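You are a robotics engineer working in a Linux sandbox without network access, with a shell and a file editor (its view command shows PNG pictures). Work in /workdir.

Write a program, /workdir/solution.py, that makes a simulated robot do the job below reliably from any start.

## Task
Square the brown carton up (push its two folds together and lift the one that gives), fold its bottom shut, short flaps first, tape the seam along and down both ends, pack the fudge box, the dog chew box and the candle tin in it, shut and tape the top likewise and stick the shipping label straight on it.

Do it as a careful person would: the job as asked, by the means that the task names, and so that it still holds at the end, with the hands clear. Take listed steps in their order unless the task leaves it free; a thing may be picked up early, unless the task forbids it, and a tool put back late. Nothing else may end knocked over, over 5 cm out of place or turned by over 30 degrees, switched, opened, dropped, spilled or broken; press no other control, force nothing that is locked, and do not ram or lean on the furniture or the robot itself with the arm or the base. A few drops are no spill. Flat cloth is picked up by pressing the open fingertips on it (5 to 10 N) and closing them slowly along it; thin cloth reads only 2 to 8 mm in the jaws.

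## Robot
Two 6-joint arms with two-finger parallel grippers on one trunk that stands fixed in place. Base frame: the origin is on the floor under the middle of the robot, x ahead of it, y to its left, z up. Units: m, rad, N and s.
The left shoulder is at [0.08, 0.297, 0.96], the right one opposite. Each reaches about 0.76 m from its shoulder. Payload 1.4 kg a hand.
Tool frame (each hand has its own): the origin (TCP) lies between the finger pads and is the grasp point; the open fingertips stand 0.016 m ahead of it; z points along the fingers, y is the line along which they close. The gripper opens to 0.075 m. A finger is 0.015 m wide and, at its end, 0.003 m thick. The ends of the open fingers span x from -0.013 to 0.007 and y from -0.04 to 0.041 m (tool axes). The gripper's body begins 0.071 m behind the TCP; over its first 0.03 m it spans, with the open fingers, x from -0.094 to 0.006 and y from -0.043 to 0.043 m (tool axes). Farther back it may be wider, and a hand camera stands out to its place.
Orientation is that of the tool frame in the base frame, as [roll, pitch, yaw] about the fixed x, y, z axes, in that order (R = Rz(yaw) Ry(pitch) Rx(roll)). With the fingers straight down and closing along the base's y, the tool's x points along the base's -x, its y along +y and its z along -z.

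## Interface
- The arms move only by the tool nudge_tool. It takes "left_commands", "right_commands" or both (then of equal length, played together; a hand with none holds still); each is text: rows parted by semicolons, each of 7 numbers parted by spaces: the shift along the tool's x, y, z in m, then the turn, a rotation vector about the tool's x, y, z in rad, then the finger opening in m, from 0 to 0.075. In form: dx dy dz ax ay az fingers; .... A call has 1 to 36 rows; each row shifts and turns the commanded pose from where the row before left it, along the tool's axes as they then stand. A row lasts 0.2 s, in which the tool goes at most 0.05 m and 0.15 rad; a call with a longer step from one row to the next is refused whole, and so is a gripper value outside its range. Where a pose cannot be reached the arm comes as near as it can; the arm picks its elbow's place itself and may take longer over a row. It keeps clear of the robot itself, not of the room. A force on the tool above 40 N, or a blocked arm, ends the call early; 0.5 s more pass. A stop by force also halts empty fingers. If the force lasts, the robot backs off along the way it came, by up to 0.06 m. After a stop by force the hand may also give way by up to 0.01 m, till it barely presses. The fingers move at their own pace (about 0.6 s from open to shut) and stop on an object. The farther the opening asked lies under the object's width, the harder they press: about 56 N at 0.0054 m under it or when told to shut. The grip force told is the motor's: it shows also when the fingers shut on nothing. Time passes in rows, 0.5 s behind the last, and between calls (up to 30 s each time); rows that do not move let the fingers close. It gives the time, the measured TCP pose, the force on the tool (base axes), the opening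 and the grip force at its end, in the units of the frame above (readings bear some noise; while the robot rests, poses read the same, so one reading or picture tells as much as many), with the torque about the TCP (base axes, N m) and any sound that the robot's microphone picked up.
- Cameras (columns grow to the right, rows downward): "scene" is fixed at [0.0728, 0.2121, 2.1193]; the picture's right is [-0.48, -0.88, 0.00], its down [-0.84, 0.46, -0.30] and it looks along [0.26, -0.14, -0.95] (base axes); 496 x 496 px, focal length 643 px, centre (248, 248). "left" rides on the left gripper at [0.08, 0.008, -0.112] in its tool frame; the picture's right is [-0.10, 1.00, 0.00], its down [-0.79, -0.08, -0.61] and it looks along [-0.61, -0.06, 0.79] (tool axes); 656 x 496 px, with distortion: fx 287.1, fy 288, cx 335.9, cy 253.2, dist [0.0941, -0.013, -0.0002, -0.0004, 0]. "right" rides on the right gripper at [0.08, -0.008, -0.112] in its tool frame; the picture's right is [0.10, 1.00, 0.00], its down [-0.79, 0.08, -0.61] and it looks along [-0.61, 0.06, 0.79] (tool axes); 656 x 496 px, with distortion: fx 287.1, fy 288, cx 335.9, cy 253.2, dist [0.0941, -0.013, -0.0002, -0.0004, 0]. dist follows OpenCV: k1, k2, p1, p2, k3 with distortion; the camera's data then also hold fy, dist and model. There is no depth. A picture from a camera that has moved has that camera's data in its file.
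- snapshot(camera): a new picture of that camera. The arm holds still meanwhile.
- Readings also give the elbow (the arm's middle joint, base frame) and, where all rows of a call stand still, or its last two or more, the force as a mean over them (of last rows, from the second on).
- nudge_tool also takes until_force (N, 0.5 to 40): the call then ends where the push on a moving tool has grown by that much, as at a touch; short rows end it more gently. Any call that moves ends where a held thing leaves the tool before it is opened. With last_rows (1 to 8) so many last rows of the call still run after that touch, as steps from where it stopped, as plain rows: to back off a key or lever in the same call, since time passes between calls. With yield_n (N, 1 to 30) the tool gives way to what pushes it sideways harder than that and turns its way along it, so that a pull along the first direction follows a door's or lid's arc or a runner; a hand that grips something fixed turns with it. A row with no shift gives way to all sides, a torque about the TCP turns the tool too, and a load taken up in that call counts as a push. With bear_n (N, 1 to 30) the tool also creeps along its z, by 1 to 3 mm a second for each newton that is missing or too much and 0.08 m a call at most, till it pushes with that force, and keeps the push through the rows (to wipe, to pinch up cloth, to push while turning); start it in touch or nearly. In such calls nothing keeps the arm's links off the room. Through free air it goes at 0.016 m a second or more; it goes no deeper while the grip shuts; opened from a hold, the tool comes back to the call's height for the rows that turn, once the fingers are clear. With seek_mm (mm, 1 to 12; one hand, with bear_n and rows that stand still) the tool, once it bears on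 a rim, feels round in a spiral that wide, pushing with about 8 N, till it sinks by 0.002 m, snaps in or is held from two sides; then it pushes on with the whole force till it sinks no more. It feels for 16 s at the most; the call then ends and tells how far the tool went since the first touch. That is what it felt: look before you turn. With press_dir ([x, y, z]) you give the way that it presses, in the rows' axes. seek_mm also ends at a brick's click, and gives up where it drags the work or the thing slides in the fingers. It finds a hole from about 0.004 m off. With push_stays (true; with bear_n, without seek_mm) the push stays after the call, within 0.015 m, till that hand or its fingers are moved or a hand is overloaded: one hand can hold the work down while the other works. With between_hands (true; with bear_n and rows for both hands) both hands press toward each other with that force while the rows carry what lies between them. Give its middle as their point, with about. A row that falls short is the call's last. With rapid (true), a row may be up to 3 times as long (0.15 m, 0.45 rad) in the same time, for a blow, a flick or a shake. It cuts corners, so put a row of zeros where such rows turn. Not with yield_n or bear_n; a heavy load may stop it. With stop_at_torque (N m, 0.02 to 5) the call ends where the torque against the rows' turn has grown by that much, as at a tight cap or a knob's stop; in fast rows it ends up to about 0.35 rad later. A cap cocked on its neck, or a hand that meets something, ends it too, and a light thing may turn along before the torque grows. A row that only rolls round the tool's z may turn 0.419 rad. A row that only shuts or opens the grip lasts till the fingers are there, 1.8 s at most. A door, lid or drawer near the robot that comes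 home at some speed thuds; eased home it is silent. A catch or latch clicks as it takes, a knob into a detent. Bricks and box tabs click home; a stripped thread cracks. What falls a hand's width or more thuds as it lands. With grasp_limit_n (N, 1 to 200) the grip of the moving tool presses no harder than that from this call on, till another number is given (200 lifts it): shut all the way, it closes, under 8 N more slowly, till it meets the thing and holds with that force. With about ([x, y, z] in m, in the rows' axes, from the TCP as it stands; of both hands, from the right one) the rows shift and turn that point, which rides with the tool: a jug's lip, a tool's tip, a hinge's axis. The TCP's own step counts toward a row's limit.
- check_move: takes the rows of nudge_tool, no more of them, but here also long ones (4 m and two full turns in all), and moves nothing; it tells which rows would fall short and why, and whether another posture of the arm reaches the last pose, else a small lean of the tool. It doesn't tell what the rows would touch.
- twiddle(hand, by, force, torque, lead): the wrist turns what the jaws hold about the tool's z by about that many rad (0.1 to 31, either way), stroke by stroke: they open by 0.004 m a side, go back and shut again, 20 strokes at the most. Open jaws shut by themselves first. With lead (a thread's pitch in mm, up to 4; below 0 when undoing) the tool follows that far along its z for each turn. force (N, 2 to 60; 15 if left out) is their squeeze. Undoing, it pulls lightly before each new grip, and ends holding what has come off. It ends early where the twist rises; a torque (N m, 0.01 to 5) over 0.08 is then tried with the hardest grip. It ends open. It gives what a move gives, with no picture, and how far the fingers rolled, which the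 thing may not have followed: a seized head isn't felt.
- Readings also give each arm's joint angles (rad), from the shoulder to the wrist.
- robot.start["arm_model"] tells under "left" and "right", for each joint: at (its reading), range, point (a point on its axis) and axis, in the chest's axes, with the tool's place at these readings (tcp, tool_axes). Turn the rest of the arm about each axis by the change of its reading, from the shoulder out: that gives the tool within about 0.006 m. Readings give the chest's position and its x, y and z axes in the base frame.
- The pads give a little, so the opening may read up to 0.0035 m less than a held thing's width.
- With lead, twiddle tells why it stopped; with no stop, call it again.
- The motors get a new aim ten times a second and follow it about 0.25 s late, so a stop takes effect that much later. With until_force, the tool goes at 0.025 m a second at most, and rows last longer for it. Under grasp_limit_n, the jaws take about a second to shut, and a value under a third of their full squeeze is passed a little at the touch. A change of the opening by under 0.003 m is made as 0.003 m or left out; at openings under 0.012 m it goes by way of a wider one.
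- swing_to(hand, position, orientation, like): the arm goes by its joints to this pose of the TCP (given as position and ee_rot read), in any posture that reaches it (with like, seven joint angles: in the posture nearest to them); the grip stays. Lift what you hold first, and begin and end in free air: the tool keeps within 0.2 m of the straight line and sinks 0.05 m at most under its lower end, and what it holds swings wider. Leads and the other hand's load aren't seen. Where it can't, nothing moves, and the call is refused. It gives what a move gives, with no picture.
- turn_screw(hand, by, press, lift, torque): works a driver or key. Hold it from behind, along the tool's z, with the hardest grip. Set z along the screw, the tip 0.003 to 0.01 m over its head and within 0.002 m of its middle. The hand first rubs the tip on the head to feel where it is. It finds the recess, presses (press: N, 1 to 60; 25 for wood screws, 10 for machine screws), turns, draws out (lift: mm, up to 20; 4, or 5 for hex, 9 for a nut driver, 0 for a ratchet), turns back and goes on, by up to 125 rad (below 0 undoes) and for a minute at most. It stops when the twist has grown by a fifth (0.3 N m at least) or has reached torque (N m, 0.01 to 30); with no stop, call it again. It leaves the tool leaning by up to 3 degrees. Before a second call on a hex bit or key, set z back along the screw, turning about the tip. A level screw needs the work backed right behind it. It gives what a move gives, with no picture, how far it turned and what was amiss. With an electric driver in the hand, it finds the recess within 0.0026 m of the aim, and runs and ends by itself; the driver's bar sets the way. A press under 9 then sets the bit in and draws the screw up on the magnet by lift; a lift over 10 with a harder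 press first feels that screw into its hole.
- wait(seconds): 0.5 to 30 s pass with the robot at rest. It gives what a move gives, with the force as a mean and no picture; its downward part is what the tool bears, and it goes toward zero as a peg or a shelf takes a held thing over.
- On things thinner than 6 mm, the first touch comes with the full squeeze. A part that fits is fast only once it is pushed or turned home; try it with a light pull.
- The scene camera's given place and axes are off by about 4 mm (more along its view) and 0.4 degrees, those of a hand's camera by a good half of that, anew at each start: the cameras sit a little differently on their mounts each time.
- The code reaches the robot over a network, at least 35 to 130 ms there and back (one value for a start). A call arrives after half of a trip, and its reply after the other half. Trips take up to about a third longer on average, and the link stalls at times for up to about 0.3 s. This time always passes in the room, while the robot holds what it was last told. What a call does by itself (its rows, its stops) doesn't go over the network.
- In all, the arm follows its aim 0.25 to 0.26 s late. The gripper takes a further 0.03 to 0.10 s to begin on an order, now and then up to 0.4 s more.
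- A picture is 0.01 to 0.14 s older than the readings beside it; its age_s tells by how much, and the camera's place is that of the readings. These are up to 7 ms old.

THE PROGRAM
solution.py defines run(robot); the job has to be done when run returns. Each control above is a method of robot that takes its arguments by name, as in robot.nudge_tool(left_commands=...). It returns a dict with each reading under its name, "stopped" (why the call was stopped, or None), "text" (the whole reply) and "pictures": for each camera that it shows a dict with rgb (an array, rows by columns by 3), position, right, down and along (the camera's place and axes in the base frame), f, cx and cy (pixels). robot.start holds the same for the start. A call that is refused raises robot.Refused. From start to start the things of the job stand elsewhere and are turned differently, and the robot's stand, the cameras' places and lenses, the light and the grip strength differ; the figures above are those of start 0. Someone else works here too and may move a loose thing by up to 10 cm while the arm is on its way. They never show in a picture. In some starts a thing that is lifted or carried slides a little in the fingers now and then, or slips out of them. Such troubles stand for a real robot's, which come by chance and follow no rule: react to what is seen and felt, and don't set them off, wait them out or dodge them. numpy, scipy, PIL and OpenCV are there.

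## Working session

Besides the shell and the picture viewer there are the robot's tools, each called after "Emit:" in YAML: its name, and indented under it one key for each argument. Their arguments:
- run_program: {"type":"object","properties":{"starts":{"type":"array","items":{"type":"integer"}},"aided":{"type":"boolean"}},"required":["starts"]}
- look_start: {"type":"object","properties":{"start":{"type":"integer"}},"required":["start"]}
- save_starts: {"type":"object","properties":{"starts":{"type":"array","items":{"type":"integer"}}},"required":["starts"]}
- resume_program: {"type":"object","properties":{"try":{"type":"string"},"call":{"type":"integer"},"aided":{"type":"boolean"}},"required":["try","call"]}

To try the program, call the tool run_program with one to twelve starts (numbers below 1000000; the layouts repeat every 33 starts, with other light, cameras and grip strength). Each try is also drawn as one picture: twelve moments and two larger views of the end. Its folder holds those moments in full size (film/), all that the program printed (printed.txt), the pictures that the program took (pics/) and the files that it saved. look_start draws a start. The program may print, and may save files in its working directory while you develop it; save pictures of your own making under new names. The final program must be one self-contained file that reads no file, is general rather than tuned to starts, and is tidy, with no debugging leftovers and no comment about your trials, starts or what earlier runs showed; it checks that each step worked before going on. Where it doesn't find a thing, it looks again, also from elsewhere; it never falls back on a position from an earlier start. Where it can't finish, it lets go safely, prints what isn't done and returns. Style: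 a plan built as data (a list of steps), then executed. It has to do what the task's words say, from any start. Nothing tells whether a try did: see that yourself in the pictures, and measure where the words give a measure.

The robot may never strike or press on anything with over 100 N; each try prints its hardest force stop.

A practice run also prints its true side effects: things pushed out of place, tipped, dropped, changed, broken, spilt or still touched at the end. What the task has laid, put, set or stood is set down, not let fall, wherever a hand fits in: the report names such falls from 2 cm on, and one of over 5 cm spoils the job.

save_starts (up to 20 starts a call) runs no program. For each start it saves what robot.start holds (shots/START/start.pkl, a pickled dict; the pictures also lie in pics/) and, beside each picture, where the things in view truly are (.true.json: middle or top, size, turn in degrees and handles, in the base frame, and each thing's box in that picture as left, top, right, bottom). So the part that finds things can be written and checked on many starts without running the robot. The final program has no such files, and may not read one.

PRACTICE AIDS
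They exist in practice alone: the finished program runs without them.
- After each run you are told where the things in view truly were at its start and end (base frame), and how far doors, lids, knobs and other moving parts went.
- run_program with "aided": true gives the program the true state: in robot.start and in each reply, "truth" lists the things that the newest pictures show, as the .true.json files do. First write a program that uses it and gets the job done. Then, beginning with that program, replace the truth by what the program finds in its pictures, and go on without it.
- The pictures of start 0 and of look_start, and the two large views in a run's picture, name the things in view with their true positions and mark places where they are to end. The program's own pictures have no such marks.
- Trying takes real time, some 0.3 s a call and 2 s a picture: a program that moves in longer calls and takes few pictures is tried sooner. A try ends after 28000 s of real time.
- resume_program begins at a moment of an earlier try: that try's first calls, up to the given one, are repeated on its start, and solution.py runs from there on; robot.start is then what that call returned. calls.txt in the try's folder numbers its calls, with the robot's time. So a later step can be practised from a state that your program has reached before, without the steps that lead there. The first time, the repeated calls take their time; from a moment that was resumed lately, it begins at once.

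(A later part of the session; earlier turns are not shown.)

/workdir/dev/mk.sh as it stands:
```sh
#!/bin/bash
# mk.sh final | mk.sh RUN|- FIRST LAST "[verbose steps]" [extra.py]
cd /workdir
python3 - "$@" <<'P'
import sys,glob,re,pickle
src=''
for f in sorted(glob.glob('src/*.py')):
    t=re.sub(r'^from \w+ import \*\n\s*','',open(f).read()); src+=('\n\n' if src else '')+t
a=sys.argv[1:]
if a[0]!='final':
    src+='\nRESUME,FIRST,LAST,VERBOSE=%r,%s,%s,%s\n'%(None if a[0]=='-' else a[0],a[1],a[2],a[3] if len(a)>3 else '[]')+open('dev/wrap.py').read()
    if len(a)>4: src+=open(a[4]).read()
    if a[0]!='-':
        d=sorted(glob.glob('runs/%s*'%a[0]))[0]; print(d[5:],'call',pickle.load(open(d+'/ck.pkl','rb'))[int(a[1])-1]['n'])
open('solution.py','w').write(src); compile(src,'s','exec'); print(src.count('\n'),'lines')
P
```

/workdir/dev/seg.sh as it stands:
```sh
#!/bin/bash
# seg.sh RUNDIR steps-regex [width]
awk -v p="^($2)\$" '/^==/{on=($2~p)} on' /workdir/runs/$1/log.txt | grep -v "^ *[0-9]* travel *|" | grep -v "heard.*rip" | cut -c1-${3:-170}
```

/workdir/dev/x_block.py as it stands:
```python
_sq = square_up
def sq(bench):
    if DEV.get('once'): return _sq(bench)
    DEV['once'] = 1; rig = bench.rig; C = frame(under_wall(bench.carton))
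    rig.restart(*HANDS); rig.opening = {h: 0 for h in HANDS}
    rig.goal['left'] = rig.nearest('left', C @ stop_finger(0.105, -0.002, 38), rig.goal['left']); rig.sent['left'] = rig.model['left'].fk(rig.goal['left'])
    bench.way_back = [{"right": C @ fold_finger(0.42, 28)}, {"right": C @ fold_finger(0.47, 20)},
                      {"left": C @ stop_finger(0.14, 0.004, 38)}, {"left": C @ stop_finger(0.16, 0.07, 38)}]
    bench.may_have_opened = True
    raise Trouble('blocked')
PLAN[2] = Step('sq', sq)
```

Emit:
resume_program:
  try: "105_start106"
  call: 78
  aided: true

```text
start 106: the program ran to its end; ended at 232 s after 53 calls; force stops 0; side effects: none; picture: runs/108_start106/film.png
truly, at the start (base frame, m): brown carton middle [0.525, 0.045, 0.75], turned -90.0 degrees; fudge box middle [0.41, 0.29, 0.766], turned -86.0 degrees; brown carton inside top [0.48, 0.045, 0.836], turned -90.0 degrees; dog chew box middle [0.496, 0.324, 0.768], turned 79.0 degrees; candle tin middle [0.395, -0.283, 0.768], turned 96.0 degrees; shipping label middle [0.645, 0.31, 0.823], turned -90.0 degrees; brown carton back bottom flap middle [0.431, -0.125, 0.76], turned to 0.0 degrees (shut 90.0, open 0.0); brown carton right bottom flap middle [0.435, -0.16, 0.753], turned to -0.0 degrees (shut 90.0, open 0.0); brown carton front bottom flap middle [0.431, 0.045, 0.75], turned to 0.0 degrees (shut 90.0, open 0.0); brown carton left bottom flap middle [0.435, 0.08, 0.757], turned to 0.0 degrees (shut 90.0, open 0.0); brown carton back wall middle [0.525, -0.125, 0.76], turned to 178.0 degrees (shut 90.0, open 0.0); grey packing board middle [0.55, -0.04, 0.744], turned -90.0 degrees; brown carton left wall middle [0.525, 0.08, 0.757], turned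 to 2.0 degrees (shut 90.0, open 0.0); brown carton back top flap middle [0.619, -0.125, 0.76], turned to 0.0 degrees (shut 90.0, open 0.0)
truly, at the end (base frame, m): brown carton middle [0.363, -0.079, 0.884], turned -88.0 degrees; fudge box middle [0.411, 0.338, 0.766], turned -86.0 degrees; brown carton inside top [0.45, -0.076, 0.929], turned -88.0 degrees; dog chew box middle [0.496, 0.324, 0.768], turned 79.0 degrees; candle tin middle [0.409, -0.32, 0.768], turned 96.0 degrees; shipping label middle [0.645, 0.31, 0.823], turned -90.0 degrees; brown carton right bottom flap middle [0.454, -0.199, 0.974], turned to -0.0 degrees (shut 90.0, open 0.0); brown carton left bottom flap middle [0.446, 0.044, 0.974], turned to 0.0 degrees (shut 90.0, open 0.0); brown carton right wall middle [0.454, -0.199, 0.884], turned to 89.1 degrees (shut 90.0, open 0.0); brown carton front bottom flap middle [0.363, -0.079, 0.978], turned to -0.0 degrees (shut 90.0, open 0.0); brown carton left wall middle [0.446, 0.044, 0.884], turned to 89.1 degrees (shut 90.0, open 0.0); brown carton back bottom flap middle [0.536, -0.076, 0.978], turned to 0.6 degrees (shut 90.0, open 0.0); brown carton right top flap middle [0.454, -0.199, 0.795], turned to -0.0 degrees (shut 90.0, open 0.0); brown carton back wall middle [0.537, -0.076, 0.884], turned to 90.9 degrees (shut 90.0, open 0.0); brown carton left top flap middle [0.446, 0.044, 0.795], turned to 0.0 degrees (shut 90.0, open 0.0); brown carton front top flap middle [0.363, -0.079, 0.791], turned to -0.2 degrees (shut 90.0, open 0.0)
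truly, parts that move: brown carton back bottom flap turns from 90 (shut) to 0 (open) degrees: 0 at the start, -6.7 to 11.2 on the way, 0.6 at the end; brown carton right bottom flap turns from 90 (shut) to 0 (open) degrees: -0 at the start, -0 to -0 on the way, -0 at the end; brown carton front bottom flap turns from 90 (shut) to 0 (open) degrees: 0 at the start, 0 to 0 on the way, -0 at the end; brown carton left bottom flap turns from 90 (shut) to 0 (open) degrees: 0 at the start, 0 to 0 on the way, 0 at the end; brown carton back wall turns from 90 (shut) to 0 (open) degrees: 178 at the start, 45 to 178 on the way, 90.9 at the end; brown carton left wall turns from 90 (shut) to 0 (open) degrees: 2 at the start, 2 to 135 on the way, 89.1 at the end; brown carton back top flap turns from 90 (shut) to 0 (open) degrees: 0 at the start, 0 to 1.7 on the way, 0.9 at the end; brown carton left top flap turns from 90 (shut) to 0 (open) degrees: 0 at the start, 0 to 0 on the way, 0 at the end
```

```bash
cd /workdir && dev/seg.sh $(ls runs | tail -1) "2|3|4" 130 | tail -46
```

```text
== 2 sq
  TROUBLE blocked
   60 let_go C[488,35,750 y-91 t0] G[539,-416,777 y10 t0] L[645,310,823 y-90 t0] Fu[411,338,766 y-86 t0] Do[496,324,768 y79 t0] Ti
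   61 let_go |r e1,2,3 w0 z909
   62 let_go |l e-1,14,0 w0 z751
   63 let_go |l e-3,13,1 w0 z819
   64 let_go |l e-1,12,5 w35 z824 |r e0,1,1 w35 z910
   65 let_go |l e-1,13,3 w35 z892 |r e0,1,3 w35 z992
  #0 carton 478,39,0,16 s0.70 d1.2 err -2,7,1,14
   72 END t137 cpu1
== 3 set the walls square
   74 true_u |l e3,3,5 w0 z751 |r e2,0,4 w0 z784
   75 true_u |r e1,-10,10 w0 z913
   76 overbe |l e0,5,-7 w0 z752
   77 overbe |l e-4,12,-7 w0 z752 |r e2,-7,-1 w0 z905
   78 overbe |l e2,7,-5 w0 z751 |r e-1,-6,-2 w0 z907
   79 overbe |r e0,-19,3 w0 z877
   81 overbe |r e0,0,0 w0 z929
   82 overbe |l e3,-1,-2 w0 z835
  #1 carton 483,-117,0,82 s0.49 d0.4 err -1,-3,0,0
   87 travel C[493,-111,750 y-90 t0] rt=0 W=83 |l e1,0,6 w0 z824 |r e1,0,0 w0 z943
   88 true_u C[493,-118,750 y-90 t0] W=81 |l e3,3,5 w0 z751 |r e1,0,-3 w0 z900
   89 true_u W=90 |r e1,-3,0 w0 z904
   90 overbe C[492,-119,750 y-89 t0] |l e-2,3,-6 w0 z754
   91 overbe C[492,-118,751 y-89 t0] W=98 |l e-1,0,-5 w0 z755 |r e0,-6,0 w0 z907
   92 overbe C[492,-120,750 y-90 t0] W=99 |l e2,-1,1 w0 z758 |r e0,-4,-4 w0 z906
   93 overbe C[494,-133,756 y-90 t3] W=135 |r e0,-16,5 w0 z879
   95 overbe C[494,-129,750 y-90 t0] W=93 |r e-1,0,1 w0 z931
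   96 overbe |l e2,-4,-2 w0 z836
  #2 carton 487,-135,0,95 s0.48 d0.4 err 2,-3,1,2
   100 END t210 cpu1
== 4 stand the carton bottom up
   102 stand_ |r e0,-1,0 w60 z916
   103 stand_ C[491,-127,754 y-91 t2] bb=-1 W=91 |r e0,-2,-5 w25 z928
   104 stand_ C[453,-114,793 y-91 t19] bb=-7 |r e1,-3,-8 w3 z993
   105 stand_ C[301,-85,896 y-90 t70] bb=-6 W=89 |r e1,-1,-2 w3 z1048
   106 stand_ C[371,-79,885 y-90 t90] bb=11 bt=2 W=90 |r e-13,1,8 w3 z984
   107 stand_ C[363,-79,884 y-88 t90] bb=1 bt=1 W=89 |r e-2,1,-1 w40 z976
   108 stand_ |r e2,-1,-6 w40 z1051
  #3 carton 441,-83,2,89,9,1,4,-2 s0.48 d0.4 err 2,-3,0,0,9,1,4,-2
   112 END t232 cpu0
```

```bash
cd /workdir && cp -r src src_108 && dev/mk.sh 105_start115 19 99 "['all']"
```

```text
105_start115 call 323
1957 lines
```

Emit:
resume_program:
  try: "105_start115"
  call: 323
  aided: true

```text
start 115: the program ran to its end; ended at 859 s after 102 calls; force stops 0; side effects: none; picture: runs/109_start115/film.png
truly, at the start (base frame, m): brown carton middle [0.371, 0.033, 0.75], turned -89.0 degrees; fudge box middle [0.303, 0.32, 0.766], turned 98.0 degrees; brown carton inside top [0.326, 0.032, 0.836], turned -89.0 degrees; dog chew box middle [0.398, 0.189, 0.768], turned 0.0 degrees; candle tin middle [0.265, -0.319, 0.768], turned -89.0 degrees; shipping label middle [0.488, 0.299, 0.823], turned -89.0 degrees; brown carton back bottom flap middle [0.279, -0.138, 0.76], turned to 0.0 degrees (shut 90.0, open 0.0); brown carton front bottom flap middle [0.277, 0.031, 0.75], turned to 0.0 degrees (shut 90.0, open 0.0); brown carton left bottom flap middle [0.281, 0.067, 0.757], turned to 0.0 degrees (shut 90.0, open 0.0); brown carton back wall middle [0.373, -0.137, 0.76], turned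 to 178.0 degrees (shut 90.0, open 0.0); grey packing board middle [0.397, -0.052, 0.744], turned -89.0 degrees; brown carton left wall middle [0.37, 0.068, 0.757], turned to 2.0 degrees (shut 90.0, open 0.0); brown carton back top flap middle [0.467, -0.136, 0.76], turned to 0.0 degrees (shut 90.0, open 0.0); brown carton front top flap middle [0.465, 0.034, 0.75], turned to 0.0 degrees (shut 90.0, open 0.0); brown carton left top flap middle [0.46, 0.069, 0.757], turned to 0.0 degrees (shut 90.0, open 0.0); label feeder middle [0.514, 0.299, 0.785], turned -89.0 degrees
truly, at the end (base frame, m): brown carton middle [0.462, -0.036, 0.8], turned -38.0 degrees; shipping label middle [0.432, -0.079, 0.853], turned -128.0 degrees; red tape gun middle [0.392, -0.432, 0.777], turned 10.0 degrees; brown carton back top flap middle [0.384, -0.141, 0.851], turned to 90.2 degrees (shut 90.0, open 0.0); brown carton back wall middle [0.357, -0.175, 0.8], turned to 91.0 degrees (shut 90.0, open 0.0); label feeder middle [0.515, 0.299, 0.785], turned -90.0 degrees; brown carton right top flap middle [0.471, -0.154, 0.847], turned to 89.9 degrees (shut 90.0, open 0.0); brown carton right wall middle [0.506, -0.18, 0.8], turned to 89.0 degrees (shut 90.0, open 0.0)
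truly, parts that move: brown carton back bottom flap turns from 90 (shut) to 0 (open) degrees: 0 at the start, -4.5 to 90.3 on the way, 90 at the end; brown carton front bottom flap turns from 90 (shut) to 0 (open) degrees: 0 at the start, -0.6 to 90.3 on the way, 90 at the end; brown carton left bottom flap turns from 90 (shut) to 0 (open) degrees: 0 at the start, 0 to 112.2 on the way, 89.7 at the end; brown carton back wall turns from 90 (shut) to 0 (open) degrees: 178 at the start, 48.2 to 178 on the way, 91 at the end; brown carton left wall turns from 90 (shut) to 0 (open) degrees: 2 at the start, 2 to 131.8 on the way, 89 at the end; brown carton back top flap turns from 90 (shut) to 0 (open) degrees: 0 at the start, -0.6 to 90.3 on the way, 90.2 at the end; brown carton front top flap turns from 90 (shut) to 0 (open) degrees: 0 at the start, -4.1 to 90.3 on the way, 90.2 at the end; brown carton left top flap turns from 90 (shut) to 0 (open) degrees: 0 at the start, 0 to 109.2 on the way, 89.9 at the end
The carton is packed, taped and labelled.
```

```bash
cd /workdir && R=$(ls runs | tail -1); dev/seg.sh $R "19|20|21|22|23|24" 130 | grep -v "pick\|set_do\|put_ba\|carry\|let_go" | tail -62
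```

```text
   345 roll_s true(5,-142,-11 th-17) mine(3,-138,-11 th-17) |r e25,-26,-12 w22 z1021
   346 roll_s true(5,-141,-1 th-16) mine(3,-137,0 th-17) |r e25,-26,-12 w22 z1033
   347 roll_s true(-2,-75,17 th-26) mine(-10,-76,17 th-26) |r e3,-6,-21 w22 z1032
   348 roll_s true(-7,-91,11 th-3) mine(-7,-92,11 th-2) |r e-7,1,-7 w22 z1058
   349 roll_s true(-1,-53,12 th5) mine(-3,-51,11 th5) |r e-1,-1,-5 w22 z1061
   350 roll_s true(-1,-53,12 th5) mine(-3,-51,11 th5) |l e0,0,4 w55 z898
   351 roll_s true(-3,-52,12 th5) mine(-3,-51,11 th5) |l e32,-32,64 w0 z854
   352 roll_s true(2,80,13 th38) mine(-3,84,11 th37) |l e31,-33,64 w0 z854 |r e0,-4,-1 w22 z1040
   353 roll_s true(3,103,14 th46) mine(-5,108,11 th44) |l e31,-33,63 w0 z854 |r e1,-5,-4 w22 z1027
   354 roll_s true(7,141,0 th52) mine(-4,145,-1 th51) |l e31,-33,63 w0 z854 |r e-4,-1,-19 w22 z1001
   355 roll_s true(9,138,-10 th54) mine(-1,141,-11 th52) |l e31,-33,63 w0 z854 |r e-3,-1,-14 w22 z988
   356 roll_s true(7,131,-8 th55) mine(-5,131,-9 th54) |l e32,-39,68 w0 z854 |r e-19,20,-8 w22 z986
   357 roll_s true(8,133,-18 th54) mine(-2,131,-18 th53) |l e32,-39,68 w0 z854 |r e-18,20,-4 w22 z979
   358 roll_s C[461,-36,800 y-38 t90] true(9,133,-35 th54) mine(-2,132,-36 th53) |l e32,-39,68 w0 z854 |r e-17,20,-3 w22 z962
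   359 roll_s true(8,133,-38 th38) mine(0,132,-38 th37) |l e30,-38,67 w0 z854 |r e-19,17,-12 w22 z990
   360 roll_s true(-2,174,54 th11) mine(-7,171,56 th11) |l e25,-36,63 w0 z854 |r e-6,0,-36 w22 z1107
   361 roll_s true(-7,-191,56 th-6) mine(-4,-195,57 th-5) |l e25,-36,63 w0 z854 |r e-3,-2,-25 w22 z1102
   362 roll_s true(-7,-191,56 th-6) mine(-4,-195,57 th-5) |l e-2,0,-3 w0 z911
   363 travel G[488,-397,1070 y100 t91] |r e-2,0,-23 w22 z1126
   365 travel G[387,-440,807 y44 t1] |r e-11,-4,-8 w22 z787
  #3 tap 378,-442,45 s0.75 d0.3 err 0,-2,1
  #4 carton 405,-107,52,91,90,90,95,98 s0.51 d0.5 err 3,-5,0,0,0,-1,5,7
  tape_cover [1. 1. 1.]
  tape_cover [1. 1. 1.]
   374 END t760 cpu2
== 20 put the tape gun back
  #7 tap 377,-441,44 s0.98 d0.5 err 0,-1,0
  #8 tap 379,-439,44 s0.88 d0.8 err 1,1,0
  #9 tap 386,-432,11 s0.98 d0.5 err 1,0,0
   384 END t775 cpu0
== 21 peel the label off
  #10 shi 483,302,1 s1.00 d0.4 err 0,3,1
   391 peel_l |l e-3,-1,2 w30 z828
   392 peel_l |l e0,0,4 w30 z828
   393 peel_l |l e0,1,2 w30 z825
   394 peel_l |l e-2,1,1 w30 z816
   395 peel_l G[392,-432,777 y10 t0] L[491,299,830 y-90 t0] |l e3,2,16 w0 z832
   396 peel_l L[483,299,831 y-89 t1] |l e1,2,4 w0 z834
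   397 peel_l L[428,298,921 y-89 t33] |l e-3,0,-1 w0 z946
   398 END t800 cpu0 L[427,298,920 y-89 t35]
== 22 lay it on the carton
   399 lay_la L[444,-76,912 y-127 t33] |l e1,5,2 w0 z935
   400 lay_la L[442,-82,910 y-127 t33] |l e0,3,2 w0 z933
   401 lay_la L[435,-82,874 y-128 t24] |l e0,-1,4 w0 z890
   402 lay_la C[462,-36,800 y-38 t90] L[433,-80,859 y-128 t0] |l e0,1,4 w0 z860
   404 lay_la |r e1,3,18 w0 z853
   405 lay_la L[433,-80,858 y-128 t0] |l e1,0,8 w12 z864
   406 lay_la L[432,-79,853 y-128 t0] |l e1,2,2 w12 z888
   408 lay_la |r e0,-2,-3 w0 z892
   408 END t826 cpu0
== 23 press it on
   410 press_ |r e-3,-1,-5 w0 z865
   412 press_ |r e-3,-1,-5 w0 z865
   414 press_ |r e-3,-2,-4 w0 z866
   416 press_ |r e-4,-1,-1 w0 z869
   418 press_ |r e-3,0,-2 w0 z867
   420 press_ |r e-2,0,-1 w0 z869
  #11 carton 406,-108,52,90,90,89,96,100 s0.46 d0.5 err 3,-5,0,-1,1,-1,6,10
  label_is_straight True 424,-77,143 s1.00
   424 END t854 cpu1
== 24 clear the hands
   425 END t859 cpu0
```

View /workdir/runs/109_start115/film.png

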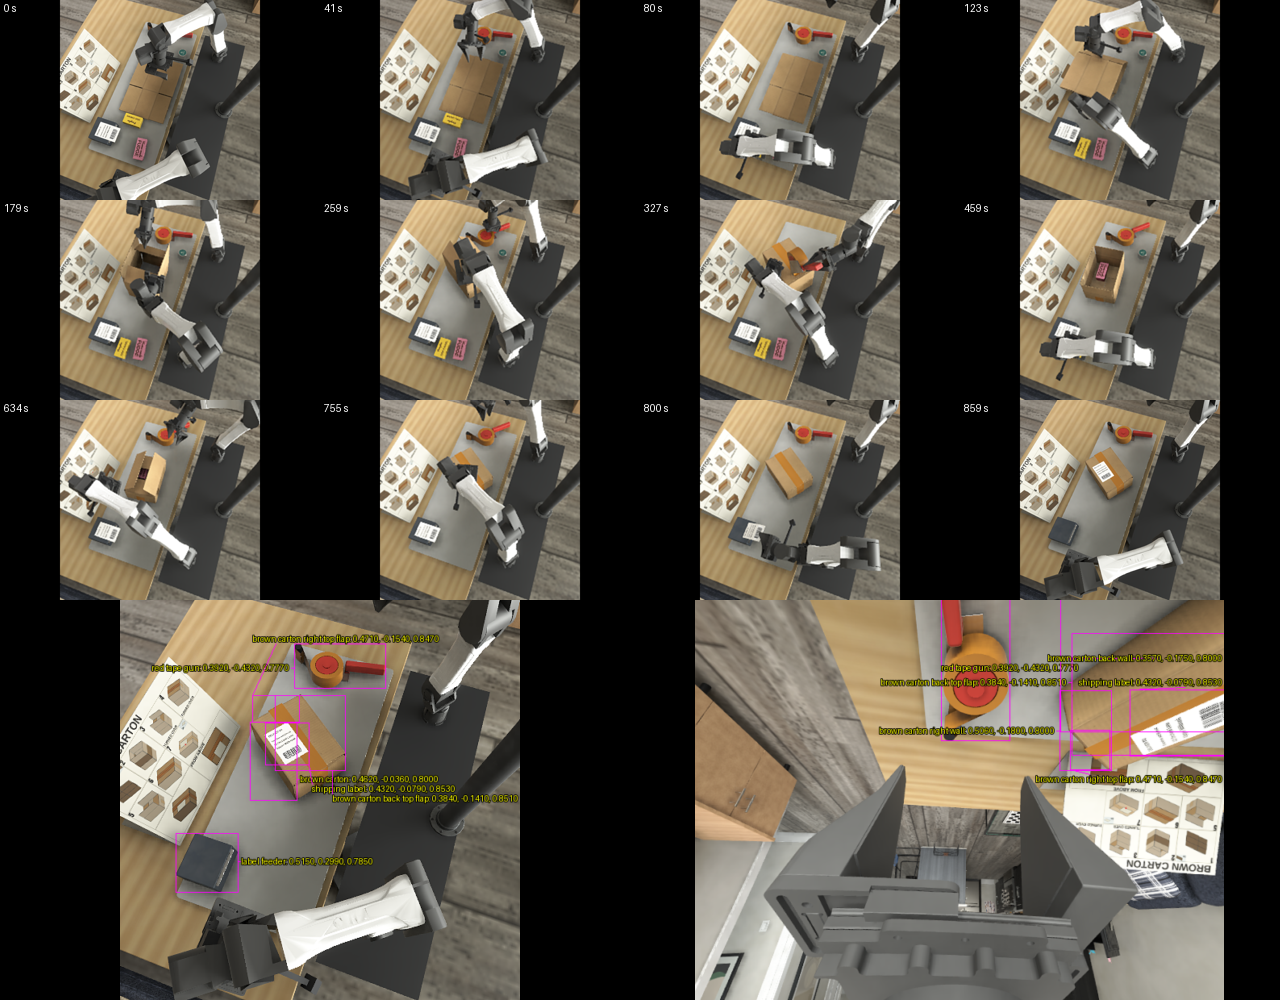

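```bash
cd /workdir && ls runs/109_start115/film | head -20; dev/mk.sh - 0 99 "['all']"; nproc; uptime
```

```text
00_0s.png
01_41s.png
02_80s.png
03_123s.png
04_179s.png
05_259s.png
06_327s.png
07_459s.png
08_634s.png
09_755s.png
10_800s.png
11_859s.png
1957 lines
2
 18:03:53 up 1 day,  7:27,  0 users,  load average: 0.00, 0.00, 0.00
```

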